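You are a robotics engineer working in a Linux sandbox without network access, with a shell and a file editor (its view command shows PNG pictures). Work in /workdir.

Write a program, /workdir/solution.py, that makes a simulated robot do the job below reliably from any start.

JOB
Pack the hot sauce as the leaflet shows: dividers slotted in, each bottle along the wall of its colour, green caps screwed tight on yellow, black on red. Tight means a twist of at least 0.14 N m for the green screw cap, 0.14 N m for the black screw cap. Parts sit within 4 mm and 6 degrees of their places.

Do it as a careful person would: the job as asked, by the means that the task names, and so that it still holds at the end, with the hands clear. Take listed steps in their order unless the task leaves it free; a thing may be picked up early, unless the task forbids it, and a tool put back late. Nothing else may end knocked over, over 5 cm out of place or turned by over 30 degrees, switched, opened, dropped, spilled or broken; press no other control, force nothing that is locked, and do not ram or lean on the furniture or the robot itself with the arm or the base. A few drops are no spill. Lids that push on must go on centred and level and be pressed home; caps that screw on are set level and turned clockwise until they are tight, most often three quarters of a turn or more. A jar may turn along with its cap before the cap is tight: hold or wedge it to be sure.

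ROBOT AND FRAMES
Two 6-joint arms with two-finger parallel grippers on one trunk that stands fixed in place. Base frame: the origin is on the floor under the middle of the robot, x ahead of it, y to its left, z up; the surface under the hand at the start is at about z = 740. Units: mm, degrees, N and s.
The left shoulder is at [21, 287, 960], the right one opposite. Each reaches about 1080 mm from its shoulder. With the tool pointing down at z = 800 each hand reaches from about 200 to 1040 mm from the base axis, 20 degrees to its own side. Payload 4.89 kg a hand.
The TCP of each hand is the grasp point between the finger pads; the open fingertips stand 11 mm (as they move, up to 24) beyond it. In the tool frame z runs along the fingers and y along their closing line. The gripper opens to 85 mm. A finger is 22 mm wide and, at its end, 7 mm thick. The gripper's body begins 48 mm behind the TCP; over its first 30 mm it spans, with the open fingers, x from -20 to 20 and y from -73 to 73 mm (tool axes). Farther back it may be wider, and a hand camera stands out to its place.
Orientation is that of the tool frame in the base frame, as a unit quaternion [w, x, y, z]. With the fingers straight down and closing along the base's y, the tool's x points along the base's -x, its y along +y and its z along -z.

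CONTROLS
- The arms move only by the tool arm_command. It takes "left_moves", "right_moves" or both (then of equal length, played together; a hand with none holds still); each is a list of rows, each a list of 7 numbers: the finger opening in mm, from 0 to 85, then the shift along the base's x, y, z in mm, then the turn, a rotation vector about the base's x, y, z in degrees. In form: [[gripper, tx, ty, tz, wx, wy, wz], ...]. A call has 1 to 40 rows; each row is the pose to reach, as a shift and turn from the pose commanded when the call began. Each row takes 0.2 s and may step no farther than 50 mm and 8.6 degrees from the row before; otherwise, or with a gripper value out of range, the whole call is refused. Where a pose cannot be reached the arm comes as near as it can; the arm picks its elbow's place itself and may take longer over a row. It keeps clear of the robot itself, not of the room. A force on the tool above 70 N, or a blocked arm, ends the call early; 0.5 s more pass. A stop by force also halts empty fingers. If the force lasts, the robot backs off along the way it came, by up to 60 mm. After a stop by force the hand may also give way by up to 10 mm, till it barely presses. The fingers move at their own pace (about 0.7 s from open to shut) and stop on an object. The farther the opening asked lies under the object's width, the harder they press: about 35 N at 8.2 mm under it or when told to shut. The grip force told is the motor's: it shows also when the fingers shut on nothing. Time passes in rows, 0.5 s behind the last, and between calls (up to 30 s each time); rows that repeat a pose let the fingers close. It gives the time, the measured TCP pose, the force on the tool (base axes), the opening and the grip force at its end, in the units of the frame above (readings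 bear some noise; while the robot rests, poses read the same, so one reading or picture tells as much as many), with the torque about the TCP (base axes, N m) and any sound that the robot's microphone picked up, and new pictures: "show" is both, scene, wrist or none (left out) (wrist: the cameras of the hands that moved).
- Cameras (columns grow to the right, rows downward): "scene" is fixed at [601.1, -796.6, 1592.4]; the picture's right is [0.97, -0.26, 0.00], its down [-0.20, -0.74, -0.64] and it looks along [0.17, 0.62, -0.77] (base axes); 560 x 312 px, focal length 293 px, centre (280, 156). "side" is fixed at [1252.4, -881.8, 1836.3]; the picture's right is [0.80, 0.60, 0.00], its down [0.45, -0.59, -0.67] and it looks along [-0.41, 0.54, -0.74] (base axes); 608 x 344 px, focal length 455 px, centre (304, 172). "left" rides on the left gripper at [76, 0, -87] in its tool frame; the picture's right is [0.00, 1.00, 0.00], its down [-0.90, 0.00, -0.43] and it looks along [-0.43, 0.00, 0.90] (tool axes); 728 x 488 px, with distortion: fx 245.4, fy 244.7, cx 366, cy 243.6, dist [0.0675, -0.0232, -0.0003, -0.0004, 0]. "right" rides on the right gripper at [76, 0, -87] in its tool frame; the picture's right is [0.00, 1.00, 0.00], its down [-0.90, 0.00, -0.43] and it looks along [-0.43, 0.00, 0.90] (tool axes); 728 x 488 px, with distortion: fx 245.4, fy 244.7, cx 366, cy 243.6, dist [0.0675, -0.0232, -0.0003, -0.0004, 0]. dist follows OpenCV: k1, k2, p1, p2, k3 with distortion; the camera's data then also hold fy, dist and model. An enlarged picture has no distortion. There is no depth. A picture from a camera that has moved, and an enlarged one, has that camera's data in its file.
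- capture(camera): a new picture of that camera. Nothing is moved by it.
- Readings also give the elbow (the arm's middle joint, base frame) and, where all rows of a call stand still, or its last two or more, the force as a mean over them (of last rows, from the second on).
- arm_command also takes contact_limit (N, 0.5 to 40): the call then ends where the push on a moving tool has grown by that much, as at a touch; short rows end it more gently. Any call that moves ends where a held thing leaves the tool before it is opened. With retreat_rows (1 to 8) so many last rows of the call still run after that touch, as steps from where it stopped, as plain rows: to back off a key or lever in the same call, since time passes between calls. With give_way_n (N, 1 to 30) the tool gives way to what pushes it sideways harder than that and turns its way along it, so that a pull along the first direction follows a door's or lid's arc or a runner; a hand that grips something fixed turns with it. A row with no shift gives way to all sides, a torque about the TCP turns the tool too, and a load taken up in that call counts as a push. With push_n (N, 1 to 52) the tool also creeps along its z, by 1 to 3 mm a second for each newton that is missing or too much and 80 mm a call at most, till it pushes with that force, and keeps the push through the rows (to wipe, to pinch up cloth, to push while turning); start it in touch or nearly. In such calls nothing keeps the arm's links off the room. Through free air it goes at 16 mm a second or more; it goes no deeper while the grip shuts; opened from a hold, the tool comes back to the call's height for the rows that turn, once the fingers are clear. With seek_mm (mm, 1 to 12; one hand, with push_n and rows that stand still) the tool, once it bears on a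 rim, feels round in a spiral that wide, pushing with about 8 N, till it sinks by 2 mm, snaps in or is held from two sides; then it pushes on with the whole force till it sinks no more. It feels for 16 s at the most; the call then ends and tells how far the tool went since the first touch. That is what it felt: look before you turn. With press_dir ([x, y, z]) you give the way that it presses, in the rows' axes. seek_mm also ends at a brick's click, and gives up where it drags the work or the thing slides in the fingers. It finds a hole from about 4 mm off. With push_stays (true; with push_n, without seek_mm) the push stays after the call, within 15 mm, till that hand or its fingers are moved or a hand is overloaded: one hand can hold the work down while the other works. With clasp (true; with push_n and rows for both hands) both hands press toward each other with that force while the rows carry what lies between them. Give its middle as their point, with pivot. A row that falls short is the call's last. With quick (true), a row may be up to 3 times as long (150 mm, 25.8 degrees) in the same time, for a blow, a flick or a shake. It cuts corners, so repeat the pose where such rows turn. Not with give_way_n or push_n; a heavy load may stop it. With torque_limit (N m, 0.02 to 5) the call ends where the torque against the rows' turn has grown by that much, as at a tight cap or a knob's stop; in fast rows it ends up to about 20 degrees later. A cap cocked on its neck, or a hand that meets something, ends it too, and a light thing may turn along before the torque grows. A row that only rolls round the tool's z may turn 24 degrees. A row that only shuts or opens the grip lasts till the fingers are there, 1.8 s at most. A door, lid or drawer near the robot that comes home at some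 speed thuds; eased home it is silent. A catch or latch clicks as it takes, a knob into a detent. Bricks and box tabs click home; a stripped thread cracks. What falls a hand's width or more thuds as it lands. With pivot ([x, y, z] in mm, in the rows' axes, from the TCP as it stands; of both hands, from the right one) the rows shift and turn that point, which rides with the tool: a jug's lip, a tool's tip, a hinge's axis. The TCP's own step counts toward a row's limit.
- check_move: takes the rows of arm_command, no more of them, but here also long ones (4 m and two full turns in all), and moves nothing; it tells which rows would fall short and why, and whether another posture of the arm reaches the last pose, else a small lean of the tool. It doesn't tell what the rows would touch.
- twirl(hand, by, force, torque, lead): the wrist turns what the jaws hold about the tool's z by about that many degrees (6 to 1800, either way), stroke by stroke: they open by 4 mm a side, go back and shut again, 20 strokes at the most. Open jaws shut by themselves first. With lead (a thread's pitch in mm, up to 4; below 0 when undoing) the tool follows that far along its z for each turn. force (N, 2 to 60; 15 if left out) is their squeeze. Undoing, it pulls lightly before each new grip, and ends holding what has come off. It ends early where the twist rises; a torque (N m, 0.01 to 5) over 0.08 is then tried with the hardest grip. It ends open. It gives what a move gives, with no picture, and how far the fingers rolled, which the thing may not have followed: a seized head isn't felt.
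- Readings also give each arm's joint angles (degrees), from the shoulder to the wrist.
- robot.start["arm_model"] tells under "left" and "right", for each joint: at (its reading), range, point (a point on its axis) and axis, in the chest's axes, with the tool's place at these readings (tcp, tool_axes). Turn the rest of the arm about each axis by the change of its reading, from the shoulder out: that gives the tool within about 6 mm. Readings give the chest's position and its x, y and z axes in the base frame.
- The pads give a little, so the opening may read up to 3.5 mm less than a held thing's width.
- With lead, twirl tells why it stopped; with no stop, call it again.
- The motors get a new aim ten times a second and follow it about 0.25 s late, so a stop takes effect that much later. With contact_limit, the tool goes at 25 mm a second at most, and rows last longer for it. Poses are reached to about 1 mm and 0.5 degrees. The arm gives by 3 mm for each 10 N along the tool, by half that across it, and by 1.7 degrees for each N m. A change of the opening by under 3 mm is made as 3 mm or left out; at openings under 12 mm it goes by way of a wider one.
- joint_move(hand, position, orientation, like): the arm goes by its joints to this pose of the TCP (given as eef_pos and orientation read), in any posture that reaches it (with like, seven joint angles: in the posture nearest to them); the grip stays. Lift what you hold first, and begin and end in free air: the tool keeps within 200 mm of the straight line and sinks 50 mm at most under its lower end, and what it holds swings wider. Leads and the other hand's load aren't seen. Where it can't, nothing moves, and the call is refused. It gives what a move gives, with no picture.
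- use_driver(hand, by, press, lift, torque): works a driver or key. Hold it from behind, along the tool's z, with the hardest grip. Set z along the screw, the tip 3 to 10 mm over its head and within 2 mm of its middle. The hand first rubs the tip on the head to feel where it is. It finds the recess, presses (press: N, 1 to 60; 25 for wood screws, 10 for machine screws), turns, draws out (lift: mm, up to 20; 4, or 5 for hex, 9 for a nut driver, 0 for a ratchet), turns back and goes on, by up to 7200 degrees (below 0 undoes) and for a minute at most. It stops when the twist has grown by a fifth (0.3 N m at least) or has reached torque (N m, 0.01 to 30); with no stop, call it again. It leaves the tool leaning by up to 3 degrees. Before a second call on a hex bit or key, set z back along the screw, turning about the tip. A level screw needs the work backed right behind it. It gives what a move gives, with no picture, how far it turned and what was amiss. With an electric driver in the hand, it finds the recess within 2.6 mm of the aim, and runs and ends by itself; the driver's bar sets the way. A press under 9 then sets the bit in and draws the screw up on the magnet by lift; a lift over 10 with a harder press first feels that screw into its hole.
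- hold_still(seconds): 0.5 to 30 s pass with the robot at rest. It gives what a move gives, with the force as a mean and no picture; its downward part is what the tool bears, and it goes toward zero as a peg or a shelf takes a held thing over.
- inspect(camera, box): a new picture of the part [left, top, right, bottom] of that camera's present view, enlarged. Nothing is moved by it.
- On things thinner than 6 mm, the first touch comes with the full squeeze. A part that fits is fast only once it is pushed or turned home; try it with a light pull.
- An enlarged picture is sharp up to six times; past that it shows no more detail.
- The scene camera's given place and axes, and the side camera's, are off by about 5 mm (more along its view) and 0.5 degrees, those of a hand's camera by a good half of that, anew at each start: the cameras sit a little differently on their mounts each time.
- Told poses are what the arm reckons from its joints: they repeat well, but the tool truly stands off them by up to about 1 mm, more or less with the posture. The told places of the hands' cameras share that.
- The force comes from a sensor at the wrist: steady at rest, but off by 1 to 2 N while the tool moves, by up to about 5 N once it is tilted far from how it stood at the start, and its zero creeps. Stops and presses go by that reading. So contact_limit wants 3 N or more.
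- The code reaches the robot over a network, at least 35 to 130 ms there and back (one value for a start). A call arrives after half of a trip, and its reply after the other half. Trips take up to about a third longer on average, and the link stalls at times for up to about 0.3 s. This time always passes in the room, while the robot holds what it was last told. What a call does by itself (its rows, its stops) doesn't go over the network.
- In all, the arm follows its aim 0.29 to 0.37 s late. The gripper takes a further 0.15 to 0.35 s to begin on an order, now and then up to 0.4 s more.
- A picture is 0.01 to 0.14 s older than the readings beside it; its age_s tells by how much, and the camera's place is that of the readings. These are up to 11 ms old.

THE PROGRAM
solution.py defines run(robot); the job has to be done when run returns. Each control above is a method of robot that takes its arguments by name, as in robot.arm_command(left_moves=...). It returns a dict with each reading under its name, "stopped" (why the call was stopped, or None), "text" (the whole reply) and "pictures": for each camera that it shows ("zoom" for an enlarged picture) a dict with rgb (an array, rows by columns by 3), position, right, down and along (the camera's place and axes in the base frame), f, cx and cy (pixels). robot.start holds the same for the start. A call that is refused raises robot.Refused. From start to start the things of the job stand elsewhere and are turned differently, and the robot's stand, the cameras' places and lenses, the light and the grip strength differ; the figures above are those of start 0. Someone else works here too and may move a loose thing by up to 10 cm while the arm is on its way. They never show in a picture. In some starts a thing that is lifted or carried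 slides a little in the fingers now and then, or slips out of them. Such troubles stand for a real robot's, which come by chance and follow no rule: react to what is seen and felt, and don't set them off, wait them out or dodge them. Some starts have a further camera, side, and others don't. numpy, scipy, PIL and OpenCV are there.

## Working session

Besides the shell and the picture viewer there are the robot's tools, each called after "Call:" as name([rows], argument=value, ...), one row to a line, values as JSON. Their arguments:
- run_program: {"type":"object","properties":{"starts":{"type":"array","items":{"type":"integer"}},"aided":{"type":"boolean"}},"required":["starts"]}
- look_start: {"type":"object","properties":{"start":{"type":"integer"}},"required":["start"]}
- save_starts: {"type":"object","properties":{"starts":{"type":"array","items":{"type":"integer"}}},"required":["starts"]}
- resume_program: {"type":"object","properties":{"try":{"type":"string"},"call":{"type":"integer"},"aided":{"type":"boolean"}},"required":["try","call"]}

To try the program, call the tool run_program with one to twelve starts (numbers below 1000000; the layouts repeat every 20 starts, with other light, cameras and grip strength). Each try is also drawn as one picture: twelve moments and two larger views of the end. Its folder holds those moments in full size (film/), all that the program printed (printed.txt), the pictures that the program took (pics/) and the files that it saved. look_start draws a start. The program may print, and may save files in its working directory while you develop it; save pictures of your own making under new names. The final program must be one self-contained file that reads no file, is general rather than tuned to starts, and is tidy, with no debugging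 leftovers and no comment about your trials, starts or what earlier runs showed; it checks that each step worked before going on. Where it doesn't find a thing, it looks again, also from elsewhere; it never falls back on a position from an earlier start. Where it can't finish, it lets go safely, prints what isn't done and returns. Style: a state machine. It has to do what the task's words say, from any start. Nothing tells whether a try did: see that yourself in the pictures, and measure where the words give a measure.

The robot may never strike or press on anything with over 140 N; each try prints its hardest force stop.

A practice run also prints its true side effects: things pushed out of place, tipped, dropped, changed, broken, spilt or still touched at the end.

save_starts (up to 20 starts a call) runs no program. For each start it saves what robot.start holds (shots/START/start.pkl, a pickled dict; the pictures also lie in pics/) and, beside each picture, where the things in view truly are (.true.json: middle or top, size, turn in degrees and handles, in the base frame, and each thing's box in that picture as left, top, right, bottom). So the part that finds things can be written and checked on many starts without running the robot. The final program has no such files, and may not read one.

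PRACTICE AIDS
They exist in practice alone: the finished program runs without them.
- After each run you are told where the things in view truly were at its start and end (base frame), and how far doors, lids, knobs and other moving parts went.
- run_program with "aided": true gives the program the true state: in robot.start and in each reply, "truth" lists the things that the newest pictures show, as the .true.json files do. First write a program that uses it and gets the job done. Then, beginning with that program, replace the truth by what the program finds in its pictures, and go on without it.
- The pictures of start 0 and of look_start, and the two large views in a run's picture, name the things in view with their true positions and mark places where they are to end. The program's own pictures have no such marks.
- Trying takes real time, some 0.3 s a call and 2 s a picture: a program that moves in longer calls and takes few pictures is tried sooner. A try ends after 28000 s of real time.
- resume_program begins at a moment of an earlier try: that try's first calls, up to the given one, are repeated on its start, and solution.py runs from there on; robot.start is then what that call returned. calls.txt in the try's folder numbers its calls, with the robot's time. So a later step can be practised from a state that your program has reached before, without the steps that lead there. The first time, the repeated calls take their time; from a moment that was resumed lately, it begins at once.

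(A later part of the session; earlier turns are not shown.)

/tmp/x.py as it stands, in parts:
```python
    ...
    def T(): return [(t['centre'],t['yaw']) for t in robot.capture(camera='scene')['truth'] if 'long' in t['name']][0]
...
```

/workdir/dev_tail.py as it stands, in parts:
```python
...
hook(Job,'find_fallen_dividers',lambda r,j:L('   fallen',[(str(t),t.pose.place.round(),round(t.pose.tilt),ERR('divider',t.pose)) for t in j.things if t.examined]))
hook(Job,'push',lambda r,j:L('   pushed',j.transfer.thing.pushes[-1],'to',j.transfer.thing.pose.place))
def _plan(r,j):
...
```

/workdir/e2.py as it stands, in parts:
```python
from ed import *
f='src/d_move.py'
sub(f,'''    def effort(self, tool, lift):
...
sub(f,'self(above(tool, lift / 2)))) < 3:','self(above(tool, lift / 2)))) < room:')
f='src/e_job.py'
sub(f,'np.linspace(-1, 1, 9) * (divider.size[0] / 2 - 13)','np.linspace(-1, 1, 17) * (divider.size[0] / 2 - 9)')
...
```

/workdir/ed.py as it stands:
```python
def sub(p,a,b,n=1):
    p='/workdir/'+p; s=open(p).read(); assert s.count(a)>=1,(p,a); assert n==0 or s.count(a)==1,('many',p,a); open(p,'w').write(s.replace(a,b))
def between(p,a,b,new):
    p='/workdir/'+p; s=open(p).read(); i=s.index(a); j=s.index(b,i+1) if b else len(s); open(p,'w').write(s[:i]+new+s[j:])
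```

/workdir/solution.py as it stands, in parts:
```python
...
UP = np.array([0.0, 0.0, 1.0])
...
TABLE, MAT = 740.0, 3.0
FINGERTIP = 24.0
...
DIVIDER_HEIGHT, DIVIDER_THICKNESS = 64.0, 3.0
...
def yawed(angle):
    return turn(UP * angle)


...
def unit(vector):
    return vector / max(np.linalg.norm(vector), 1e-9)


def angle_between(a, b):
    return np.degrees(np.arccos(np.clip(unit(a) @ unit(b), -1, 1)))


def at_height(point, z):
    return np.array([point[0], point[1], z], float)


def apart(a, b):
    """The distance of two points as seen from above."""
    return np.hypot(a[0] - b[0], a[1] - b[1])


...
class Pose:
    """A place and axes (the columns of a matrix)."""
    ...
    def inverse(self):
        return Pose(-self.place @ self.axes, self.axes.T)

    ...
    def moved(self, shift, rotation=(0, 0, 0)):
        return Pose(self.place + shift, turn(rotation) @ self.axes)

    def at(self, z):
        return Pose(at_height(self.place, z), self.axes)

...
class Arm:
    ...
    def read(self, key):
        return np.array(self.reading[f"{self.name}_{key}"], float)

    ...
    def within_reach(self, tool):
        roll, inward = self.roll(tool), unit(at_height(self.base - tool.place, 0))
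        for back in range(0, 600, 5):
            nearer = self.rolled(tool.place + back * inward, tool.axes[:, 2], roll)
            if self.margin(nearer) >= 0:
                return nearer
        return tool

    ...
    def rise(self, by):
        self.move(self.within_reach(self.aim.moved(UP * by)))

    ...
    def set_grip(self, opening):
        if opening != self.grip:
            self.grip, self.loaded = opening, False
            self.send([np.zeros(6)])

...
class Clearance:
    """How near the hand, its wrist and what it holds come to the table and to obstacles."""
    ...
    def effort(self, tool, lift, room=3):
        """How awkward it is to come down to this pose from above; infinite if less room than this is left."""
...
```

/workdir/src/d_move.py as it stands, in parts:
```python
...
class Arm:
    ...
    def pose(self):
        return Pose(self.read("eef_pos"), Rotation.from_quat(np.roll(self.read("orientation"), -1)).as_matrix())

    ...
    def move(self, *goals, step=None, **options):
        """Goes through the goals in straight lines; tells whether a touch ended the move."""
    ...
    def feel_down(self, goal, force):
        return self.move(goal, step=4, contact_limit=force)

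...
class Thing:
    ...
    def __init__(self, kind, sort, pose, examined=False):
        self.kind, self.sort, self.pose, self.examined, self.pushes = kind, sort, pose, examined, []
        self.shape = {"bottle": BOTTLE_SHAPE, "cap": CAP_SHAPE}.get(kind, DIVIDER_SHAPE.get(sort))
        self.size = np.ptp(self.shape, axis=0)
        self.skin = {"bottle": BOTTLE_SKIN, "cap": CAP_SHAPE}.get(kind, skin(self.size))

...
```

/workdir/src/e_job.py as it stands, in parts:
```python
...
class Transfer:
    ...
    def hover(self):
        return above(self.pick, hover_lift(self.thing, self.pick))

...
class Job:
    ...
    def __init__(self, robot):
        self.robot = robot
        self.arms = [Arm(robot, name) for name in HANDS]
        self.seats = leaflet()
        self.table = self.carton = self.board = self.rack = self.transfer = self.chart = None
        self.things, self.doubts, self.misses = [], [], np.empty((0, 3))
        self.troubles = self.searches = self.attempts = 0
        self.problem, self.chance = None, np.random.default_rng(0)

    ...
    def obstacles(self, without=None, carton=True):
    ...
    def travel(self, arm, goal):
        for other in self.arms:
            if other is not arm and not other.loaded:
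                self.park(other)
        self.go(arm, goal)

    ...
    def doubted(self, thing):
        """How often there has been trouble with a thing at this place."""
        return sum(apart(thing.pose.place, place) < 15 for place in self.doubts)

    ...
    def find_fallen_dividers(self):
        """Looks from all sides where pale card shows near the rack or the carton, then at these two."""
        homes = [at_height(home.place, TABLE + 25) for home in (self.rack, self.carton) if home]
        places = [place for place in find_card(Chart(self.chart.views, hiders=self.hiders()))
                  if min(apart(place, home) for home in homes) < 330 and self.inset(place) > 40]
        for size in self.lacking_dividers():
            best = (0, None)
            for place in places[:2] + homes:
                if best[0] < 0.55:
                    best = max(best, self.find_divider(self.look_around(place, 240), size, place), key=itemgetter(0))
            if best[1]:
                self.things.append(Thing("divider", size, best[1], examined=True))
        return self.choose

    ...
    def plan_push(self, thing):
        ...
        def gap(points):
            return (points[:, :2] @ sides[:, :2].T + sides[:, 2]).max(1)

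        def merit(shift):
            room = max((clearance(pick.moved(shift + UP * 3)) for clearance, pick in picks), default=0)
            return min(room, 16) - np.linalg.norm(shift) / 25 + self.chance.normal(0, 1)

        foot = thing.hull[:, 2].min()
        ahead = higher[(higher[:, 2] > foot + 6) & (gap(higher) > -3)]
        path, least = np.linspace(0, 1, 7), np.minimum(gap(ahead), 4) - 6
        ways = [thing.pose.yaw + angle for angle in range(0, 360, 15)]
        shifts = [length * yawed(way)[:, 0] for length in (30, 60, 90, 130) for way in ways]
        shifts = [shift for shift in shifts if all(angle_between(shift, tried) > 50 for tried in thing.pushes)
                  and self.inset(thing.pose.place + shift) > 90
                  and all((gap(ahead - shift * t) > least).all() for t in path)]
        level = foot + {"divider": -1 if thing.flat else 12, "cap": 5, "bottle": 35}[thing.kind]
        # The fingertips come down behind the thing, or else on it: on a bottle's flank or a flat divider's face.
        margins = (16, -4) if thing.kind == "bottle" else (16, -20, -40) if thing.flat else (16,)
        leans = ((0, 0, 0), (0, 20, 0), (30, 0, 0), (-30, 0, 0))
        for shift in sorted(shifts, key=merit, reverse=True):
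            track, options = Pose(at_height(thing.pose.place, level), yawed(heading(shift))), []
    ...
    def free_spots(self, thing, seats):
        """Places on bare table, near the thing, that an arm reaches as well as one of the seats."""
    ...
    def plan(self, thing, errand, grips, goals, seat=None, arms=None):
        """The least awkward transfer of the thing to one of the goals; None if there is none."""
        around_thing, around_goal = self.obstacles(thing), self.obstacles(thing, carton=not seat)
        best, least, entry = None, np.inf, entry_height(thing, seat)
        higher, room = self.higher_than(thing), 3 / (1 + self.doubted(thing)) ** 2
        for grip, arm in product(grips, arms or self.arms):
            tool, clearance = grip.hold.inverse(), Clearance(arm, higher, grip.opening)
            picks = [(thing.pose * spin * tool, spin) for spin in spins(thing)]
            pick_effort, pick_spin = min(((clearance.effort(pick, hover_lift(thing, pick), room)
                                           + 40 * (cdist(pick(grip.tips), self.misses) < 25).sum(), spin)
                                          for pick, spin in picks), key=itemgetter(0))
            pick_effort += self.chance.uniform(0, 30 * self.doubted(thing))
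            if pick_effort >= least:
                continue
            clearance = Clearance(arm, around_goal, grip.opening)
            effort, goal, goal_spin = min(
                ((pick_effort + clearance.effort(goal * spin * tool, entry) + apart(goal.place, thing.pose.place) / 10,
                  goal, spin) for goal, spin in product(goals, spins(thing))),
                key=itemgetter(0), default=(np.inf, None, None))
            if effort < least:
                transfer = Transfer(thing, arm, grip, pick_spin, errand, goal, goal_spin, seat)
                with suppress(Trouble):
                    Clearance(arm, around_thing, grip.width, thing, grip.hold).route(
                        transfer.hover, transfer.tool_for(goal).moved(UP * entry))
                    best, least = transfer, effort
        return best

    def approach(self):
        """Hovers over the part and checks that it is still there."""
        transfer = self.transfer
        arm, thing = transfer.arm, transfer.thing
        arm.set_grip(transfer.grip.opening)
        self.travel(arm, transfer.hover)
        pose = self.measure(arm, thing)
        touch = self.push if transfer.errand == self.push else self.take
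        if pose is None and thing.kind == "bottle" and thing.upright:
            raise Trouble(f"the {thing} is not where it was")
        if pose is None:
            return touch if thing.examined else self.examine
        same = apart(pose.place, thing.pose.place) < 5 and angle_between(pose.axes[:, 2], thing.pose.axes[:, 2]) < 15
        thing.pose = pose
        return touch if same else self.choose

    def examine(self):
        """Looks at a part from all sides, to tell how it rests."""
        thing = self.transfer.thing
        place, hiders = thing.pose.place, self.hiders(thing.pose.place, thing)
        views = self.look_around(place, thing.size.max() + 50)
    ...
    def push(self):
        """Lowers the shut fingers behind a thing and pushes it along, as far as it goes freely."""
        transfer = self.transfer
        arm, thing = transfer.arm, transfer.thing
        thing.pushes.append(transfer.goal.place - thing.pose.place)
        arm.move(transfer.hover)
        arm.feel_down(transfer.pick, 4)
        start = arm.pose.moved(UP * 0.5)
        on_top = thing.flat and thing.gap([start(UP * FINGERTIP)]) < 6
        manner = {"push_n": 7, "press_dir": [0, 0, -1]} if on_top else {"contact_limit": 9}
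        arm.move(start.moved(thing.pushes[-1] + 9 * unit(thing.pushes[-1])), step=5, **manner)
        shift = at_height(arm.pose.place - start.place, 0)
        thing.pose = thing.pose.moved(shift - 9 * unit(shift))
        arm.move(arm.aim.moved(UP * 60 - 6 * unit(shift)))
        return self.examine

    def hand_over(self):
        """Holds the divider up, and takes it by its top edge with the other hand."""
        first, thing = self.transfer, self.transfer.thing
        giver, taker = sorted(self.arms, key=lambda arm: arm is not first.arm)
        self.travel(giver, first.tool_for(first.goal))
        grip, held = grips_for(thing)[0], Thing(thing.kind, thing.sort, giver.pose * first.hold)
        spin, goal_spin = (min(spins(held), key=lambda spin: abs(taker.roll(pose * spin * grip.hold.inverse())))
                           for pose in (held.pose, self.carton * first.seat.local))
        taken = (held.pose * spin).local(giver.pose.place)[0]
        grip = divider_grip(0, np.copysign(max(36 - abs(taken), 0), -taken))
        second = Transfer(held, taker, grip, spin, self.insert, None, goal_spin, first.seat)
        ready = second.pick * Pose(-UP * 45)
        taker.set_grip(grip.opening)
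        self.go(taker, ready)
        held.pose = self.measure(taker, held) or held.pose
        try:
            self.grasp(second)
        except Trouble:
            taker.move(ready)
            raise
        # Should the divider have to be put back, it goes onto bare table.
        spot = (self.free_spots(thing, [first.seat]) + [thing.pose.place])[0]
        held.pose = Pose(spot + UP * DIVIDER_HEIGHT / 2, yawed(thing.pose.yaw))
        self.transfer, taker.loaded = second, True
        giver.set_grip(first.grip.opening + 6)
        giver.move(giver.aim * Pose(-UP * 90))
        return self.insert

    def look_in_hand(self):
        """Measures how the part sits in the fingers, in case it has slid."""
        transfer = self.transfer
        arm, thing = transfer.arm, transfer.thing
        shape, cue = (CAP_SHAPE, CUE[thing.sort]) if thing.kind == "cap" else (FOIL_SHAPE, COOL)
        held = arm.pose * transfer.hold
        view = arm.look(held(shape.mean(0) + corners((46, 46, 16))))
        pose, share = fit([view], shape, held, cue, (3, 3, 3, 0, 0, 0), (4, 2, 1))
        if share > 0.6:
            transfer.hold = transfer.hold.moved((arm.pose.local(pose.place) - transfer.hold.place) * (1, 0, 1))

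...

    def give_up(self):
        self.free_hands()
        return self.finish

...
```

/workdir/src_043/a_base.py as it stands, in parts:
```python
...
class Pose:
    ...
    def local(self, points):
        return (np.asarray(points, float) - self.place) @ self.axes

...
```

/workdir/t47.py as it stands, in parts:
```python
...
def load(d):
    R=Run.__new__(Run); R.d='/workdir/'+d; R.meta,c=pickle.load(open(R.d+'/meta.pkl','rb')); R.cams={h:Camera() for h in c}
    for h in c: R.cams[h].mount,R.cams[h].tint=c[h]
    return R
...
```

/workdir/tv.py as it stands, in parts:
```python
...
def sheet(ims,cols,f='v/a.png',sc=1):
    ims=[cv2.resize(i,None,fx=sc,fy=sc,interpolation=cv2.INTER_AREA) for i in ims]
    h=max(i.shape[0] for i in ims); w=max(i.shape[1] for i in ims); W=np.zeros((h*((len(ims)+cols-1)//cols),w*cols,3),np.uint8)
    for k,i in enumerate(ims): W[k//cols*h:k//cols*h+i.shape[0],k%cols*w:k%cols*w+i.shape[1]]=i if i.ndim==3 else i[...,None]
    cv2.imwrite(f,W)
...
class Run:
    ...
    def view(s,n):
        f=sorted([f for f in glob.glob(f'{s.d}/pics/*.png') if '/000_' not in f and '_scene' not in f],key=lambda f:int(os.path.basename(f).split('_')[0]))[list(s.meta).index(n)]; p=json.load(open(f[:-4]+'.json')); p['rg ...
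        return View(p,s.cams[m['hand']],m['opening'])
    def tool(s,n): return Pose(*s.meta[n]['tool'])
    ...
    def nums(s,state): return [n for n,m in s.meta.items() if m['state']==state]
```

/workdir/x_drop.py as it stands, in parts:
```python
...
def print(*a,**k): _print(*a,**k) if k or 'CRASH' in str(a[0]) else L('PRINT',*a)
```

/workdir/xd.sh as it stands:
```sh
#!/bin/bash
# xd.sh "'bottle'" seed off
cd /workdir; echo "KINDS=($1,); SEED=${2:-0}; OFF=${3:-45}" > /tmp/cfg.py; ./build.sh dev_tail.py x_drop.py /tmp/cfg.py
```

Call:
resume_program(try="042_start6", call=116, aided=true)

```text
start 6: the program ran to its end; ended at 259 s after 28 calls; force stops 0; side effects: none; picture: runs/045_start6/film.png
truly, at the start (base frame, mm): sauce carton middle [594.0, 19.0, 777.0], turned 106.0 degrees; long divider middle [707.0, 250.0, 776.0], turned -90.0 degrees; short divider middle [665.0, 250.0, 776.0], turned -90.0 degrees; short divider middle [623.0, 250.0, 776.0], turned -90.0 degrees; yellow sauce bottle middle [436.0, -175.0, 810.0], turned -45.0 degrees; yellow sauce bottle middle [525.0, -406.0, 810.0], turned 22.0 degrees; yellow sauce bottle middle [737.0, -7.0, 810.0], turned -106.0 degrees; red sauce bottle middle [746.0, -432.0, 810.0], turned -36.0 degrees; red sauce bottle middle [729.0, -241.0, 810.0], turned 32.0 degrees; red sauce bottle middle [535.0, -249.0, 810.0], turned 85.0 degrees; green screw cap middle [403.0, 262.0, 748.0], turned 74.0 degrees; green screw cap middle [443.0, -340.0, 748.0], turned -49.0 degrees; green screw cap middle [554.0, 236.0, 748.0], turned -141.0 degrees; black screw cap middle [417.0, -5.0, 748.0], turned -127.0 degrees; black screw cap middle [397.0, -60.0, 748.0], turned -96.0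 degrees; black screw cap middle [466.0, 343.0, 748.0], turned -4.0 degrees
truly, at the end (base frame, mm): sauce carton middle [594.0, 19.0, 777.0], turned 106.0 degrees; long divider middle [867.0, 241.0, 741.0], turned -31.0 degrees; short divider middle [665.0, 250.0, 776.0], turned -90.0 degrees; short divider middle [623.0, 250.0, 776.0], turned -90.0 degrees; yellow sauce bottle middle [436.0, -175.0, 810.0], turned -45.0 degrees; yellow sauce bottle middle [525.0, -406.0, 810.0], turned 22.0 degrees; yellow sauce bottle middle [737.0, -7.0, 810.0], turned -106.0 degrees; red sauce bottle middle [746.0, -432.0, 810.0], turned -36.0 degrees; red sauce bottle middle [729.0, -241.0, 810.0], turned 32.0 degrees; red sauce bottle middle [535.0, -249.0, 810.0], turned 85.0 degrees; green screw cap middle [403.0, 262.0, 748.0], turned 74.0 degrees; green screw cap middle [443.0, -340.0, 748.0], turned -49.0 degrees; green screw cap middle [554.0, 236.0, 748.0], turned -141.0 degrees; black screw cap middle [417.0, -5.0, 748.0], turned -127.0 degrees; black screw cap middle [397.0, -60.0, 748.0], turned -96.0 degrees; black screw cap middle [466.0, 343.0, 748.0], turned -4.0 degrees
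[864.0, 225.0, 741.0] -30.0
(-40, 0, 0) {'push_n': 7, 'press_dir': [0, 0, -1]} [-0.6 -0.3  1.1] 767.5 [1.2 0.3 6.7] [825.3 224.3 767.3] [-36.   0.   0.]
(0, 40, 0) {'push_n': 7} [-0.3  0.1  1.4] 767.1 [-0.6 -2.5  6.7] [827.3 264.6 767.1] [ 1. 36.  0.]
(40, 0, 0) {'push_n': 20} [-0.1 -0.2  1.5] 767.2 [-7.3  0.5 17.6] [868.5 260.5 766.8] [39.  0.  0.]
(0, -40, 0) {} [ 0.1 -0.2  2.1] 767.2 [-0.5  1.6  4.4] [867.1 220.8 767.2] [  0. -20.   0.]
```

```bash
cd /workdir && python3 - <<'E'
from ed import *
P='src/e_job.py'
sub('src/d_move.py','self.kind, self.sort, self.pose, self.examined, self.pushes = kind, sort, pose, examined, []','self.kind, self.sort, self.pose, self.examined = kind, sort, pose, examined')
sub(P,'self.things, self.doubts, self.misses = [], [], np.empty((0, 3))','self.things, self.doubts, self.pushes, self.misses = [], [], [], np.empty((0, 3))')
sub(P,'''        shifts = [shift for shift in shifts if all(angle_between(shift, tried) > 50 for tried in thing.pushes)''','''        tried = [shift for place, shift in self.pushes[-6:] if apart(place, thing.pose.place) < 12]
        shifts = [shift for shift in shifts if all(angle_between(shift, other) > 25 for other in tried)''')
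between(P,'        thing.pushes.append(','        return self.examine','''        shift = transfer.goal.place - thing.pose.place
        slack = 9 * unit(shift)
        self.pushes.append((thing.pose.place, shift))
        arm.move(transfer.hover)
        arm.feel_down(transfer.pick, 4)
        start = arm.pose.moved(UP * 0.5)
        on_top = thing.flat and thing.gap([start(UP * FINGERTIP)]) < 6
        manner = {"push_n": 7, "press_dir": [0, 0, -1]} if on_top else {"contact_limit": 9}
        arm.move(start.moved(shift + slack), step=5, **manner)
        thing.pose = thing.pose.moved(at_height(arm.pose.place - start.place, 0) - slack)
        arm.move(arm.aim.moved(UP * 60 - 6 * unit(shift)))
''')
sub('dev_tail.py','j.transfer.thing.pushes[-1]','j.pushes[-1][1]')
E
./xd.sh "'divider'" 0 -10; echo "DROPPED.update({0:1,1:1,2:1})" >> solution.py
```

```text
1932 solution.py
```

Call:
resume_program(try="043_start6", call=59, aided=true)

```text
start 6: the program ran to its end; ended at 715 s after 318 calls; force stops 0; side effects: none; picture: runs/046_start6/film.png
truly, at the start (base frame, mm): sauce carton middle [594.0, 19.0, 777.0], turned 106.0 degrees; long divider middle [707.0, 250.0, 776.0], turned -90.0 degrees; short divider middle [665.0, 250.0, 776.0], turned -90.0 degrees; short divider middle [623.0, 250.0, 776.0], turned -90.0 degrees; yellow sauce bottle middle [436.0, -175.0, 810.0], turned -45.0 degrees; yellow sauce bottle middle [525.0, -406.0, 810.0], turned 22.0 degrees; yellow sauce bottle middle [737.0, -7.0, 810.0], turned -106.0 degrees; red sauce bottle middle [746.0, -432.0, 810.0], turned -36.0 degrees; red sauce bottle middle [729.0, -241.0, 810.0], turned 32.0 degrees; red sauce bottle middle [535.0, -249.0, 810.0],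 turned 85.0 degrees; green screw cap middle [403.0, 262.0, 748.0], turned 74.0 degrees; green screw cap middle [443.0, -340.0, 748.0], turned -49.0 degrees; green screw cap middle [554.0, 236.0, 748.0], turned -141.0 degrees; black screw cap middle [417.0, -5.0, 748.0], turned -127.0 degrees; black screw cap middle [397.0, -60.0, 748.0], turned -96.0 degrees; black screw cap middle [466.0, 343.0, 748.0], turned -4.0 degrees
truly, at the end (base frame, mm): sauce carton middle [594.0, 19.0, 777.0], turned 106.0 degrees; long divider middle [668.0, 117.0, 754.0], turned -64.0 degrees; short divider middle [667.0, 251.0, 776.0], turned -90.0 degrees; short divider middle [623.0, 250.0, 776.0], turned -90.0 degrees; yellow sauce bottle middle [436.0, -175.0, 810.0], turned -45.0 degrees; yellow sauce bottle middle [525.0, -406.0, 810.0], turned 22.0 degrees; yellow sauce bottle middle [810.0, 171.0, 810.0], turned -91.0 degrees; red sauce bottle middle [746.0, -432.0, 810.0], turned -36.0 degrees; red sauce bottle middle [729.0, -241.0, 810.0], turned 32.0 degrees; red sauce bottle middle [535.0, -249.0, 810.0], turned 85.0 degrees; green screw cap middle [403.0, 262.0, 748.0], turned 74.0 degrees; green screw cap middle [443.0, -340.0, 748.0], turned -49.0 degrees; green screw cap middle [554.0, 236.0, 748.0], turned -141.0 degrees; black screw cap middle [417.0, -5.0, 748.0], turned -127.0 degrees; black screw cap middle [397.0, -60.0, 748.0], turned -96.0 degrees; black screw cap middle [466.0, 343.0, 748.0], turned -4.0 degrees
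```

Call:
resume_program(try="038_start43", call=57, aided=true)

```text
start 43: the program ran to its end; ended at 536 s after 231 calls; force stops 0; side effects: sauce long is still touched; picture: runs/047_start43/film.png
truly, at the start (base frame, mm): sauce carton middle [722.0, 25.0, 777.0], turned 87.0 degrees; long divider middle [807.0, 250.0, 776.0], turned -90.0 degrees; short divider middle [765.0, 250.0, 776.0], turned -90.0 degrees; short divider middle [723.0, 250.0, 776.0], turned -90.0 degrees; yellow sauce bottle middle [608.0, -221.0, 810.0], turned 57.0 degrees; yellow sauce bottle middle [773.0, -403.0, 810.0], turned -55.0 degrees; yellow sauce bottle middle [851.0, -73.0, 810.0], turned 108.0 degrees; red sauce bottle middle [686.0, -492.0, 810.0], turned 27.0 degrees; red sauce bottle middle [519.0, -97.0, 810.0], turned 24.0 degrees; red sauce bottle middle [769.0, -262.0, 810.0], turned 63.0 degrees; green screw cap middle [641.0, 213.0, 748.0], turned 118.0 degrees; green screw cap middle [500.0, -344.0, 748.0], turned 93.0 degrees; green screw cap middle [565.0, 167.0, 748.0], turned 148.0 degrees; black screw cap middle [844.0, 50.0, 748.0], turned -109.0 degrees; black screw cap middle [546.0, 35.0, 748.0], turned -122.0 degrees; black screw cap middle [590.0, 315.0, 748.0], turned 170.0 degrees
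truly, at the end (base frame, mm): sauce carton middle [723.0, 23.0, 777.0], turned 88.0 degrees; long divider middle [470.0, -439.0, 1061.0], turned 0.0 degrees; short divider middle [765.0, 250.0, 776.0], turned -90.0 degrees; short divider middle [723.0, 250.0, 776.0], turned -90.0 degrees; yellow sauce bottle middle [608.0, -221.0, 810.0], turned 57.0 degrees; yellow sauce bottle middle [773.0, -403.0, 810.0], turned -55.0 degrees; yellow sauce bottle middle [851.0, -73.0, 810.0], turned 108.0 degrees; red sauce bottle middle [686.0, -492.0, 810.0], turned 27.0 degrees; red sauce bottle middle [519.0, -97.0, 810.0], turned 24.0 degrees; red sauce bottle middle [769.0, -262.0, 810.0], turned 63.0 degrees; green screw cap middle [641.0, 213.0, 748.0], turned 118.0 degrees; green screw cap middle [500.0, -344.0, 748.0], turned 93.0 degrees; green screw cap middle [565.0, 167.0, 748.0], turned 148.0 degrees; black screw cap middle [844.0, 50.0, 748.0], turned -109.0 degrees; black screw cap middle [546.0, 35.0, 748.0], turned -122.0 degrees; black screw cap middle [590.0, 315.0, 748.0], turned 170.0 degrees
```

```bash
cd /workdir && grep -E "plan|pushed|examined|recover" runs/046_start6/log.txt | cut -c1-130 | head -14; echo; grep -E "plan|pushed|examined|recover|feel|held|hand_over|insert|measure long divider 0.[5-9]|Trace" runs/047_start43/log.txt | cut -c1-150 | head -30
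```

```text
   plan long divider [667.5 118.  754.1] left lean 0 roll 41 -> push (array([680.8,  91.1, 754.1]), 87)
   pushed [ 12.6 -26.5   0. ] to [681.3  91.  754.1]
   examined [668.  116.4 754. ] 87 err [-0.  -0.6  0. ] yaw -0.1 ttilt 87
   plan yellow bottle [736.4  -7.4 810. ] left lean 0 roll -7 -> set_down (array([810., 170., 810.]), 0)
[94 t302 p37 cpu31] recover no long divider is within reach
[139 t382 p58 cpu43] recover no long divider is within reach
[183 t464 p79 cpu57] recover no long divider is within reach
[227 t544 p100 cpu70] recover no long divider is within reach
[271 t626 p121 cpu84] recover no long divider is within reach

[68 t247 p31 cpu22] recover no long divider is within reach
   plan long divider [720.6  35.  783. ] left lean 0 roll -56 -> hand_over [0. 0. 2.]
   measure long divider 0.9 (array([0.3, 0.1, 0. ]), 'err [-0.1  0.1 -0. ] yaw 0.3 ttilt 92')
   feel False at [722.8  27.2 793.5] above goal -0.2
   held 64.0 40 [0.1 0.2 0.3]
[127 t363 p57 cpu36] hand_over 
   measure long divider 0.55 None
   feel False at [ 519.3  -13.6 1047.4] above goal 1.3
   held 3.3 35 [-4.5 -1.1 -0.5]
[135 t381 p58 cpu36] insert 
   feel True at [721.   -8.8 879.4] above goal 70.1
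   feel True at [721.   -5.6 859.1] above goal 49.8
   feel True at [719.4  -7.6 851.4] above goal 42.1
   feel True at [721.5  -9.  845.9] above goal 36.6
   feel True at [722.5  -7.9 843.4] above goal 34.1
   feel True at [720.7  -5.6 838.5] above goal 29.2
   feel True at [719.2  -6.2 835.7] above goal 26.4
   feel True at [718.9  -7.1 835.6] above goal 26.3
   feel True at [718.5 -10.  837.5] above goal 28.2
   feel True at [721.5 -10.9 830.6] above goal 21.3
   feel True at [722.2  -9.  830.7] above goal 21.4
   feel True at [723.2  -7.9 830.9] above goal 21.6
   feel True at [723.   -6.4 830.6] above goal 21.3
[178 t471 p59 cpu37] recover the long divider does not go into its place
[186 t484 p60 cpu37] recover the left arm was held up
PRINT Trouble: the left arm was held up
[190 t488 p61 cpu37] recover the left arm was held up
PRINT Trouble: the left arm was held up
[194 t492 p62 cpu37] recover the left arm was held up
PRINT Trouble: the left arm was held up
```

```bash
cd /workdir && awk '/^\[178 /{p=1} p' runs/047_start43/log.txt | grep -v PRINT | cut -c1-150 | head -16; sed -n '234,252p' runs/047_start43/calls.txt | cut -c1-200; ls runs/047_start43 runs/047_start43/film
```

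```text
[178 t471 p59 cpu37] recover the long divider does not go into its place
[182 t480 p59 cpu37] survey 
[186 t484 p60 cpu37] recover the left arm was held up
[187 t485 p60 cpu37] survey 
[190 t488 p61 cpu37] recover the left arm was held up
[191 t489 p61 cpu37] survey 
[194 t492 p62 cpu37] recover the left arm was held up
[195 t493 p62 cpu37] survey 
[198 t496 p63 cpu37] recover the left arm was held up
[199 t497 p63 cpu37] survey 
[202 t500 p64 cpu37] recover the left arm was held up
[203 t501 p64 cpu37] survey 
[206 t504 p65 cpu37] recover the left arm was held up
[207 t505 p65 cpu37] survey 
[210 t508 p66 cpu37] recover the left arm was held up
[211 t509 p66 cpu37] survey 
234 469.1 s arm_command
235 470.6 s arm_command
236 472.1 s arm_command
237 476.9 s arm_command
238 478.6 s arm_command
239 479.7 s arm_command
240 480.9 s arm_command
241 482.4 s arm_command
242 482.4 s capture
243 483.8 s arm_command
244 484.7 s arm_command
245 486.4 s arm_command
246 486.5 s capture
247 487.8 s arm_command
248 488.7 s arm_command
249 490.5 s arm_command
250 490.5 s capture
251 491.9 s arm_command
252 492.8 s arm_command
runs/047_start43:
calls.txt
film
film.png
log.txt
meta.pkl
pics
printed.txt
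solution.py

runs/047_start43/film:
00_0s.png
01_25s.png
02_58s.png
03_89s.png
04_116s.png
05_158s.png
06_188s.png
07_247s.png
08_309s.png
09_389s.png
10_458s.png
11_536s.png
```

View /workdir/runs/047_start43/film.png

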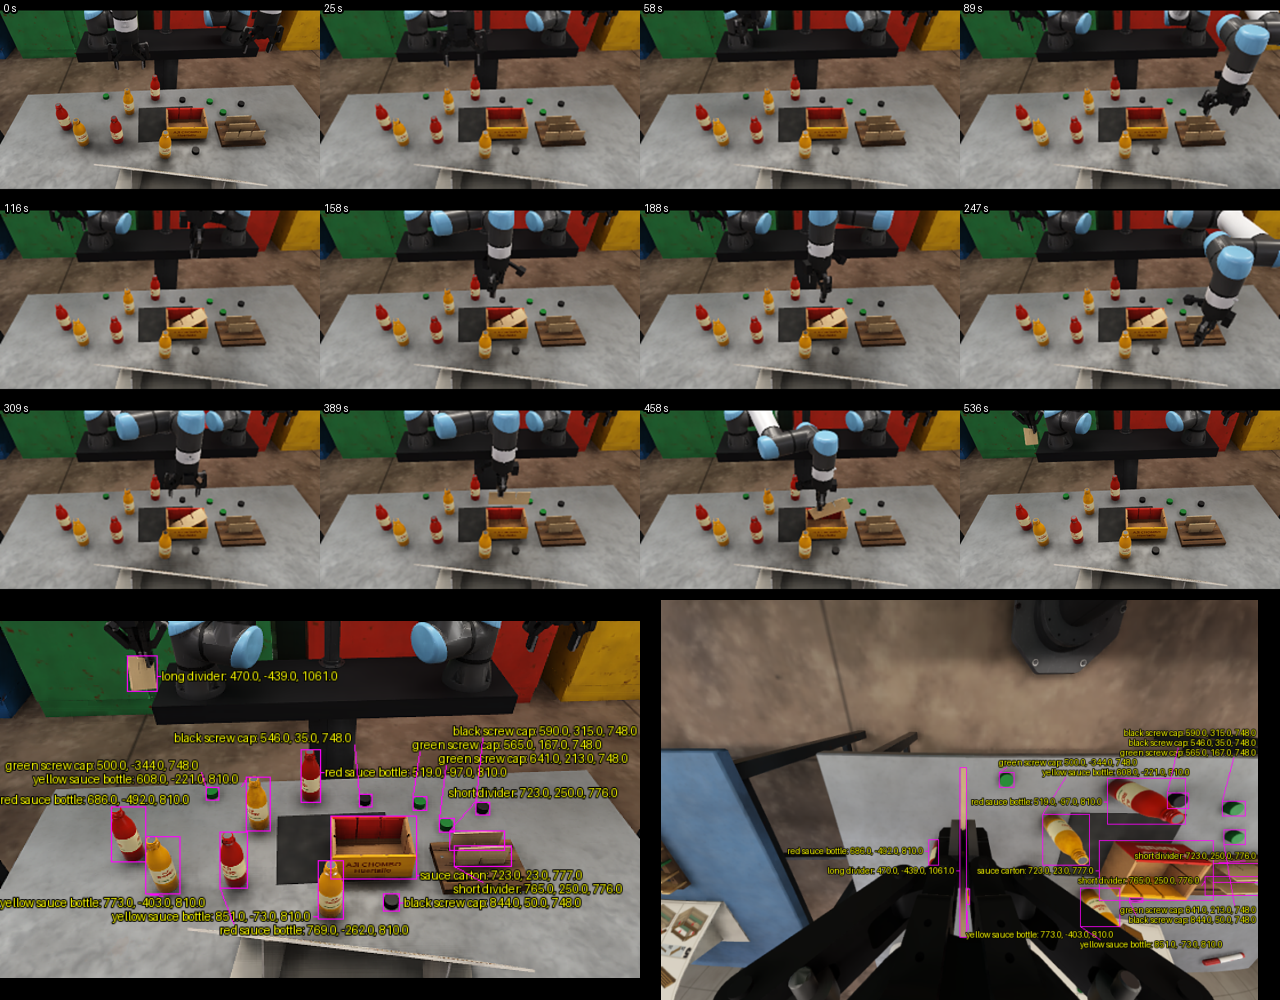

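```bash
cd /workdir && python3 - <<'E'
from ed import *
P='src/e_job.py'
between(P,'        # Should the divider have to be put back','        self.transfer, taker.loaded','''        held.pose = self.bare_place(second)
''')
sub(P,'''    def look_in_hand(self):''','''    def bare_place(self, transfer):
        """Where a divider that was handed over goes, should it have to be put back."""
        clearance = Clearance(transfer.arm, self.obstacles(), transfer.grip.opening)
        spots = self.free_spots(transfer.thing, [transfer.seat]) or [at_height(transfer.thing.pose.place, TABLE)]
        poses = [Pose(spot + UP * DIVIDER_HEIGHT / 2, yawed(yaw)) for spot in spots for yaw in range(0, 360, 90)]
        return min(poses, key=lambda pose: clearance.effort(pose * transfer.pick_spin * transfer.hold.inverse(), 150))

    def look_in_hand(self):''')
between(P,'        with suppress(Trouble):\n            self.free_hands()','    def give_up','''        with suppress(Trouble):
            self.free_hands()
        return self.survey if self.carton else self.get_bearings

    def put_back(self, arm):
        """Lowers what the hand holds to where it came from, or else straight down until it touches."""
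        try:
            arm.rise(70)
            self.travel(arm, arm.within_reach(self.transfer.hover.moved(UP * 70)))
            arm.move(self.transfer.hover)
            arm.feel_down(self.transfer.pick, 5)
        except Trouble:
            if arm.loaded:
                arm.feel_down(arm.aim.at(TABLE), 5)

    def free_hands(self):
        for arm in self.arms:
            if arm.loaded:
                with suppress(Trouble):
                    self.put_back(arm)
            if arm.grip == 0:
                arm.set_grip(min(float(arm.read("opening")) + 14, 85.0))
            if arm.aim.place[2] < 1000:
                arm.rise(60)

''')
sub(P,'np.minimum(gap(ahead), 4) - 6','np.minimum(gap(ahead), 4) - 6 * (1 + self.doubted(thing))')
E
./xd.sh "'divider'" 0 -10; echo "DROPPED.update({0:1,1:1,2:1})" >> solution.py
```

```text
1946 solution.py
```

Call:
resume_program(try="043_start6", call=59, aided=true)

```text
start 6: the program ran to its end; ended at 869 s after 391 calls; force stops 0; side effects: none; picture: runs/048_start6/film.png
truly, at the start (base frame, mm): sauce carton middle [594.0, 19.0, 777.0], turned 106.0 degrees; long divider middle [707.0, 250.0, 776.0], turned -90.0 degrees; short divider middle [665.0, 250.0, 776.0], turned -90.0 degrees; short divider middle [623.0, 250.0, 776.0], turned -90.0 degrees; yellow sauce bottle middle [436.0, -175.0, 810.0], turned -45.0 degrees; yellow sauce bottle middle [525.0, -406.0, 810.0], turned 22.0 degrees; yellow sauce bottle middle [737.0, -7.0, 810.0], turned -106.0 degrees; red sauce bottle middle [746.0, -432.0, 810.0], turned -36.0 degrees; red sauce bottle middle [729.0, -241.0, 810.0], turned 32.0 degrees; red sauce bottle middle [535.0, -249.0, 810.0], turned 85.0 degrees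; green screw cap middle [403.0, 262.0, 748.0], turned 74.0 degrees; green screw cap middle [443.0, -340.0, 748.0], turned -49.0 degrees; green screw cap middle [554.0, 236.0, 748.0], turned -141.0 degrees; black screw cap middle [417.0, -5.0, 748.0], turned -127.0 degrees; black screw cap middle [397.0, -60.0, 748.0], turned -96.0 degrees; black screw cap middle [466.0, 343.0, 748.0], turned -4.0 degrees
truly, at the end (base frame, mm): sauce carton middle [586.0, 16.0, 777.0], turned 109.0 degrees; long divider middle [646.0, 116.0, 754.0], turned -71.0 degrees; short divider middle [665.0, 251.0, 776.0], turned -90.0 degrees; short divider middle [623.0, 250.0, 776.0], turned -90.0 degrees; yellow sauce bottle middle [436.0, -175.0, 810.0], turned -45.0 degrees; yellow sauce bottle middle [525.0, -406.0, 810.0], turned 22.0 degrees; yellow sauce bottle middle [811.0, 190.0, 810.0], turned -76.0 degrees; red sauce bottle middle [746.0, -432.0, 810.0], turned -36.0 degrees; red sauce bottle middle [729.0, -241.0, 810.0], turned 32.0 degrees; red sauce bottle middle [535.0, -249.0, 810.0], turned 85.0 degrees; green screw cap middle [403.0, 262.0, 748.0], turned 74.0 degrees; green screw cap middle [443.0, -340.0, 748.0], turned -49.0 degrees; green screw cap middle [509.0, 231.0, 748.0], turned -141.0 degrees; black screw cap middle [417.0, -5.0, 748.0], turned -127.0 degrees; black screw cap middle [397.0, -60.0, 748.0], turned -96.0 degrees; black screw cap middle [466.0, 343.0, 748.0], turned -4.0 degrees
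```

Call:
resume_program(try="038_start43", call=57, aided=true)

```text
start 43: the program ran to its end; ended at 913 s after 415 calls; force stops 0; side effects: none; picture: runs/049_start43/film.png
truly, at the start (base frame, mm): sauce carton middle [722.0, 25.0, 777.0], turned 87.0 degrees; long divider middle [807.0, 250.0, 776.0], turned -90.0 degrees; short divider middle [765.0, 250.0, 776.0], turned -90.0 degrees; short divider middle [723.0, 250.0, 776.0], turned -90.0 degrees; yellow sauce bottle middle [608.0, -221.0, 810.0], turned 57.0 degrees; yellow sauce bottle middle [773.0, -403.0, 810.0], turned -55.0 degrees; yellow sauce bottle middle [851.0, -73.0, 810.0], turned 108.0 degrees; red sauce bottle middle [686.0, -492.0, 810.0], turned 27.0 degrees; red sauce bottle middle [519.0, -97.0, 810.0], turned 24.0 degrees; red sauce bottle middle [769.0, -262.0, 810.0], turned 63.0 degrees; green screw cap middle [641.0, 213.0, 748.0], turned 118.0 degrees; green screw cap middle [500.0, -344.0, 748.0], turned 93.0 degrees; green screw cap middle [565.0, 167.0, 748.0], turned 148.0 degrees; black screw cap middle [844.0, 50.0, 748.0], turned -109.0 degrees; black screw cap middle [546.0, 35.0, 748.0], turned -122.0 degrees; black screw cap middle [590.0, 315.0, 748.0], turned 170.0 degrees
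truly, at the end (base frame, mm): sauce carton middle [723.0, 21.0, 777.0], turned 88.0 degrees; long divider middle [576.0, -410.0, 772.0], turned 0.0 degrees; short divider middle [765.0, 250.0, 776.0], turned -90.0 degrees; short divider middle [723.0, 250.0, 776.0], turned -90.0 degrees; yellow sauce bottle middle [608.0, -221.0, 810.0], turned 57.0 degrees; yellow sauce bottle middle [773.0, -403.0, 810.0], turned -55.0 degrees; yellow sauce bottle middle [851.0, -73.0, 810.0], turned 108.0 degrees; red sauce bottle middle [686.0, -492.0, 810.0], turned 27.0 degrees; red sauce bottle middle [519.0, -97.0, 810.0], turned 24.0 degrees; red sauce bottle middle [769.0, -262.0, 810.0], turned 63.0 degrees; green screw cap middle [641.0, 213.0, 748.0], turned 118.0 degrees; green screw cap middle [500.0, -344.0, 748.0], turned 93.0 degrees; green screw cap middle [565.0, 167.0, 748.0], turned 148.0 degrees; black screw cap middle [844.0, 50.0, 748.0], turned -109.0 degrees; black screw cap middle [546.0, 35.0, 748.0], turned -122.0 degrees; black screw cap middle [590.0, 315.0, 748.0], turned 170.0 degrees
```

```bash
cd /workdir && grep -E "plan|pushed|examined|recover" runs/048_start6/log.txt | cut -c1-130 | head -24; echo; grep -E "plan|examined|recover|held|hand_over|insert|fallen \[|Trace" runs/049_start43/log.txt | cut -c1-150 | head -24
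```

```text
   plan long divider [667.6 117.7 754.2] left lean 0 roll 41 -> push (array([680.9,  90.7, 754.2]), 87)
   pushed [ 12.5 -26.7   0. ] to [680.4  91.7 754.2]
   examined [668.6 116.1 754. ] 87 err [0.6 0.1 0. ] yaw -0.1 ttilt 87
   plan yellow bottle [736.6  -7.4 810. ] left lean 0 roll -7 -> set_down (array([810., 190., 810.]), 0)
[94 t306 p37 cpu34] recover no long divider is within reach
   plan long divider [668.3 116.1 753.9] left lean 0 roll 70 -> push (array([776. ,  43.3, 753.9]), 87)
   pushed [107.7 -72.8   0. ] to [775.3  43.9 753.9]
   examined [670.4 115.  753.8] 88 err [ 0.4 -0.  -0.2] yaw 0.0 ttilt 87
   plan long divider [670.4 115.  753.8] left lean 30 roll 8 -> push (array([668.9,  85. , 753.8]), 88)
   pushed [ -1.5 -29.6   0. ] to [669.4  84.6 753.8]
   examined [669.7 113.6 753.5] 87 err [ 0.7 -0.4 -0.5] yaw -0.6 ttilt 87
[169 t453 p68 cpu58] recover no long divider is within reach
[215 t539 p89 cpu72] recover no long divider is within reach
   plan long divider [669.6 113.7 753.7] left lean 20 roll 11 -> push (array([699.5, 112.3, 753.7]), 87)
   pushed [30.1 -0.9  0. ] to [699.4 112.5 753.7]
   examined [669.9 113.7 753.5] 87 err [-0.1 -0.3 -0.5] yaw -0.4 ttilt 87
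   plan long divider [669.9 113.7 753.5] left lean 0 roll -2 -> push (array([641.3, 122.6, 753.5]), 87)
   pushed [-28.5   9.2   0. ] to [641.4 122.5 753.5]
   examined [646.2 115.7 753.9] 88 err [ 0.2 -0.3 -0.1] yaw -0.0 ttilt 88
   plan green cap [552.5 235.  748.5] left lean 0 roll 6 -> set_down (array([510. , 230. , 748.5]), 0)
[299 t703 p121 cpu99] recover no long divider is within reach
[344 t783 p142 cpu111] recover the long divider is getting no nearer to its place

   fallen [('long divider', array([721.,  35., 783.]), 93, 'err [-0.4  0.1 -0.5] yaw 0.3 ttilt 92')]
[76 t261 p35 cpu23] recover no long divider is within reach
   fallen [('long divider', array([720.,  35., 782.]), 93, 'err [-0.5  0.  -0.5] yaw 0.3 ttilt 92')]
   plan long divider [720.5  35.  782.5] left lean 0 roll -59 -> hand_over [0. 0. 2.]
[133 t372 p61 cpu36] recover the long divider cannot be reached for something in the way
   fallen [('long divider', array([721.,  35., 782.]), 93, 'err [-0.3 -0.1 -0.5] yaw 0.1 ttilt 93')]
   plan long divider [720.7  34.9 782.5] left lean 0 roll 123 -> hand_over [0. 0. 2.]
   held 64.0 39 [ 0.  -0.1  3.1]
[194 t485 p87 cpu48] hand_over 
   held 2.9 35 [-2.3 -1.1  1.8]
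[204 t508 p88 cpu49] insert 
[247 t602 p89 cpu49] recover the long divider does not go into its place
   fallen []
[308 t713 p114 cpu62] recover no long divider is within reach
   fallen []
[360 t810 p139 cpu74] recover no long divider is within reach
   fallen []
```

```bash
cd /workdir && awk '/^\[194 /{p=1} /^\[247/{p=0} p' runs/049_start43/log.txt | cut -c1-150 | head -14; cat > t63.py <<'E'
from t47 import *
ims=[]
for d in ('runs/047_start43','runs/049_start43'):
    R=load(d)
    for n in R.nums('hand_over')+R.nums('insert')[:1]:
        v=R.view(n); T=[t for t in R.meta[n]['truth'] if 'long' in t['name']]; t=R.tool(n); print(n,T and (T[0],t.local(T[0]['centre']).round(1)))
        ims.append(cv2.resize(np.ascontiguousarray(v.raw[:,:,::-1]),(400,int(400*v.raw.shape[0]/v.raw.shape[1]))))
sheet(ims,4)
E
python3 t63.py
```

```text
[194 t485 p87 cpu48] hand_over 
   pic 200 right [ 546.  -64. 1078.]
   measure long divider 0.8 (array([-1.1, -0.6,  0. ]), 'err [-0.9 -1.7  0.2] yaw 1.0 ttilt 45')
   feel False at [ 535.7  -36.4 1046.7] above goal 1.1
   held 2.9 35 [-2.3 -1.1  1.8]
[204 t508 p88 cpu49] insert 
   pic 208 right [721.  -8. 893.]
   carton 1.0 err [ 0.3  0.5 -0. ] yaw 0.4 ttilt 0
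   feel True at [720.8  -7.9 857.9] above goal 49.6
   feel True at [720.7  -7.1 848.2] above goal 39.9
   feel True at [719.6  -7.8 846.6] above goal 38.3
   feel True at [720.5 -10.3 844. ] above goal 35.7
   feel True at [721.8  -9.5 839.2] above goal 30.9
   feel True at [721.7  -6.  833.5] above goal 25.2
131 ({'name': 'long divider', 'centre': [562.0, 0.0, 1021.0], 'size': [158.0, 3.0, 64.0], 'yaw': -20.0, 'tilt': 48, 'foot_top_z': [994.0, 1047.0]}, array([-34.9,   1. ,  81.4]))
139 ({'name': 'long divider', 'centre': [722.0, 27.0, 854.0], 'size': [158.0, 3.0, 64.0], 'yaw': 87.0, 'tilt': 1, 'foot_top_z': [821.0, 886.0]}, array([-35.4,   0.4,  39. ]))
200 ({'name': 'long divider', 'centre': [559.0, 1.0, 1020.0], 'size': [158.0, 3.0, 64.0], 'yaw': 19.0, 'tilt': 45, 'foot_top_z': [994.0, 1046.0]}, array([-33.9,   0.2,  81.3]))
208 ({'name': 'long divider', 'centre': [722.0, 28.0, 857.0], 'size': [158.0, 3.0, 64.0], 'yaw': 87.0, 'tilt': 2, 'foot_top_z': [822.0, 891.0]}, array([-36.5,   0.4,  35.6]))
```

View /workdir/v/a.png

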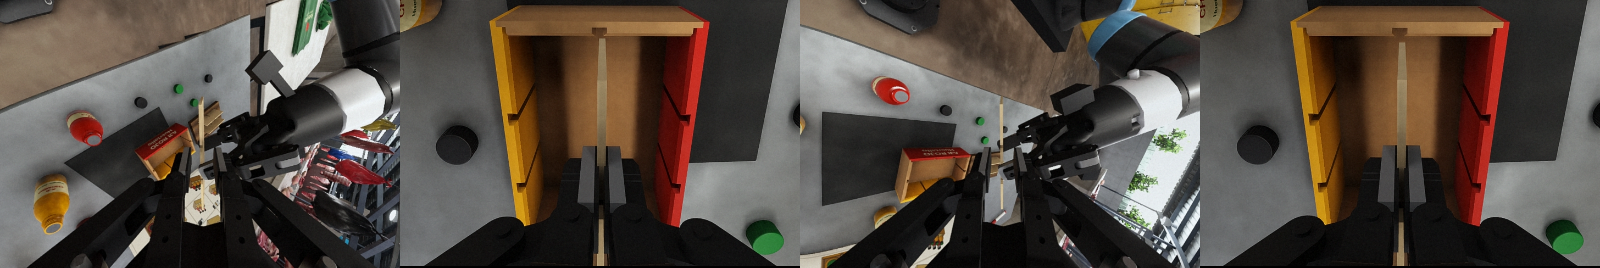

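```bash
cd /workdir && python3 - <<'E'
from ed import *
P='src/e_job.py'
sub(P,'''        """Looks from all sides where pale card shows near the rack or the carton, then at these two."""
        homes = [at_height(home.place, TABLE + 25) for home in (self.rack, self.carton) if home]
''','''        """Looks from all sides where pale card shows, then at the rack, the carton and the place of the last trouble."""
        homes = [home.place for home in (self.rack, self.carton) if home]
        homes += [place for place in self.doubts[-1:] if min(apart(place, home) for home in homes) > 80]
''')
sub(P,'''            for place in places[:2] + homes:
''','''            for place in places[:2] + [at_height(home, TABLE + 25) for home in homes]:
''')
E
./xd.sh "'divider'" 0 -10; echo "DROPPED.update({0:1,1:1,2:1})" >> solution.py
```

```text
1947 solution.py
```

Call:
resume_program(try="038_start43", call=57, aided=true)

```text
start 43: the program ran to its end; ended at 1029 s after 458 calls; force stops 0; side effects: sauce long is still touched; sauce carton is still touched; picture: runs/050_start43/film.png
truly, at the start (base frame, mm): sauce carton middle [722.0, 25.0, 777.0], turned 87.0 degrees; long divider middle [807.0, 250.0, 776.0], turned -90.0 degrees; short divider middle [765.0, 250.0, 776.0], turned -90.0 degrees; short divider middle [723.0, 250.0, 776.0], turned -90.0 degrees; yellow sauce bottle middle [608.0, -221.0, 810.0], turned 57.0 degrees; yellow sauce bottle middle [773.0, -403.0, 810.0], turned -55.0 degrees; yellow sauce bottle middle [851.0, -73.0, 810.0], turned 108.0 degrees; red sauce bottle middle [686.0, -492.0, 810.0], turned 27.0 degrees; red sauce bottle middle [519.0, -97.0, 810.0], turned 24.0 degrees; red sauce bottle middle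 [769.0, -262.0, 810.0], turned 63.0 degrees; green screw cap middle [641.0, 213.0, 748.0], turned 118.0 degrees; green screw cap middle [500.0, -344.0, 748.0], turned 93.0 degrees; green screw cap middle [565.0, 167.0, 748.0], turned 148.0 degrees; black screw cap middle [844.0, 50.0, 748.0], turned -109.0 degrees; black screw cap middle [546.0, 35.0, 748.0], turned -122.0 degrees; black screw cap middle [590.0, 315.0, 748.0], turned 170.0 degrees
truly, at the end (base frame, mm): sauce carton middle [427.0, 446.0, 1063.0], turned -16.0 degrees; long divider middle [434.0, 447.0, 1074.0], turned 177.0 degrees; short divider middle [765.0, 250.0, 776.0], turned -90.0 degrees; short divider middle [723.0, 250.0, 776.0], turned -90.0 degrees; yellow sauce bottle middle [608.0, -221.0, 810.0], turned 57.0 degrees; yellow sauce bottle middle [773.0, -403.0, 810.0], turned -55.0 degrees; yellow sauce bottle middle [851.0, -73.0, 810.0], turned 108.0 degrees; red sauce bottle middle [686.0, -492.0, 810.0], turned 27.0 degrees; red sauce bottle middle [519.0, -97.0, 810.0], turned 24.0 degrees; red sauce bottle middle [769.0, -262.0, 810.0], turned 63.0 degrees; green screw cap middle [641.0, 213.0, 748.0], turned 118.0 degrees; green screw cap middle [500.0, -344.0, 748.0], turned 93.0 degrees; green screw cap middle [565.0, 167.0, 748.0], turned 148.0 degrees; black screw cap middle [844.0, 50.0, 748.0], turned -109.0 degrees; black screw cap middle [546.0, 35.0, 748.0], turned -122.0 degrees; black screw cap middle [590.0, 315.0, 748.0], turned 170.0 degrees
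```

```bash
cd /workdir && grep -E "plan|examined|recover|held|hand_over|insert|fallen \[|Trace|feel|push" runs/050_start43/log.txt | cut -c1-150 | head -44
```

```text
   fallen [('long divider', array([720.,  35., 783.]), 93, 'err [-0.8  0.1  0. ] yaw 0.3 ttilt 92')]
[76 t262 p35 cpu23] recover no long divider is within reach
   fallen [('long divider', array([721.,  35., 783.]), 93, 'err [-0.5  0.  -0.2] yaw 0.3 ttilt 92')]
   plan long divider [720.5  35.  782.8] left lean 0 roll -59 -> hand_over [0. 0. 2.]
   feel True at [713.1  65.8 826.2] above goal 14.1
[133 t374 p61 cpu37] recover the long divider cannot be reached for something in the way
   fallen [('long divider', array([721.,  35., 783.]), 93, 'err [-1.1  0.8 -0.1] yaw -0.1 ttilt 93')]
   plan long divider [720.9  34.8 782.9] left lean 0 roll 123 -> hand_over [0. 0. 2.]
   feel False at [722.8  26.7 793.3] above goal -0.3
   held 64.5 39 [0.4 0.3 0.6]
[194 t487 p87 cpu51] hand_over 
   feel True at [ 538.   -36.  1047.4] above goal 2.4
[202 t507 p88 cpu51] recover the long divider cannot be reached for something in the way
   feel False at [723.1  27.5 794.2] above goal 0.4
   fallen []
[279 t652 p121 cpu68] recover no long divider is within reach
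   fallen []
[367 t836 p162 cpu90] recover no long divider is within reach
   fallen []
```

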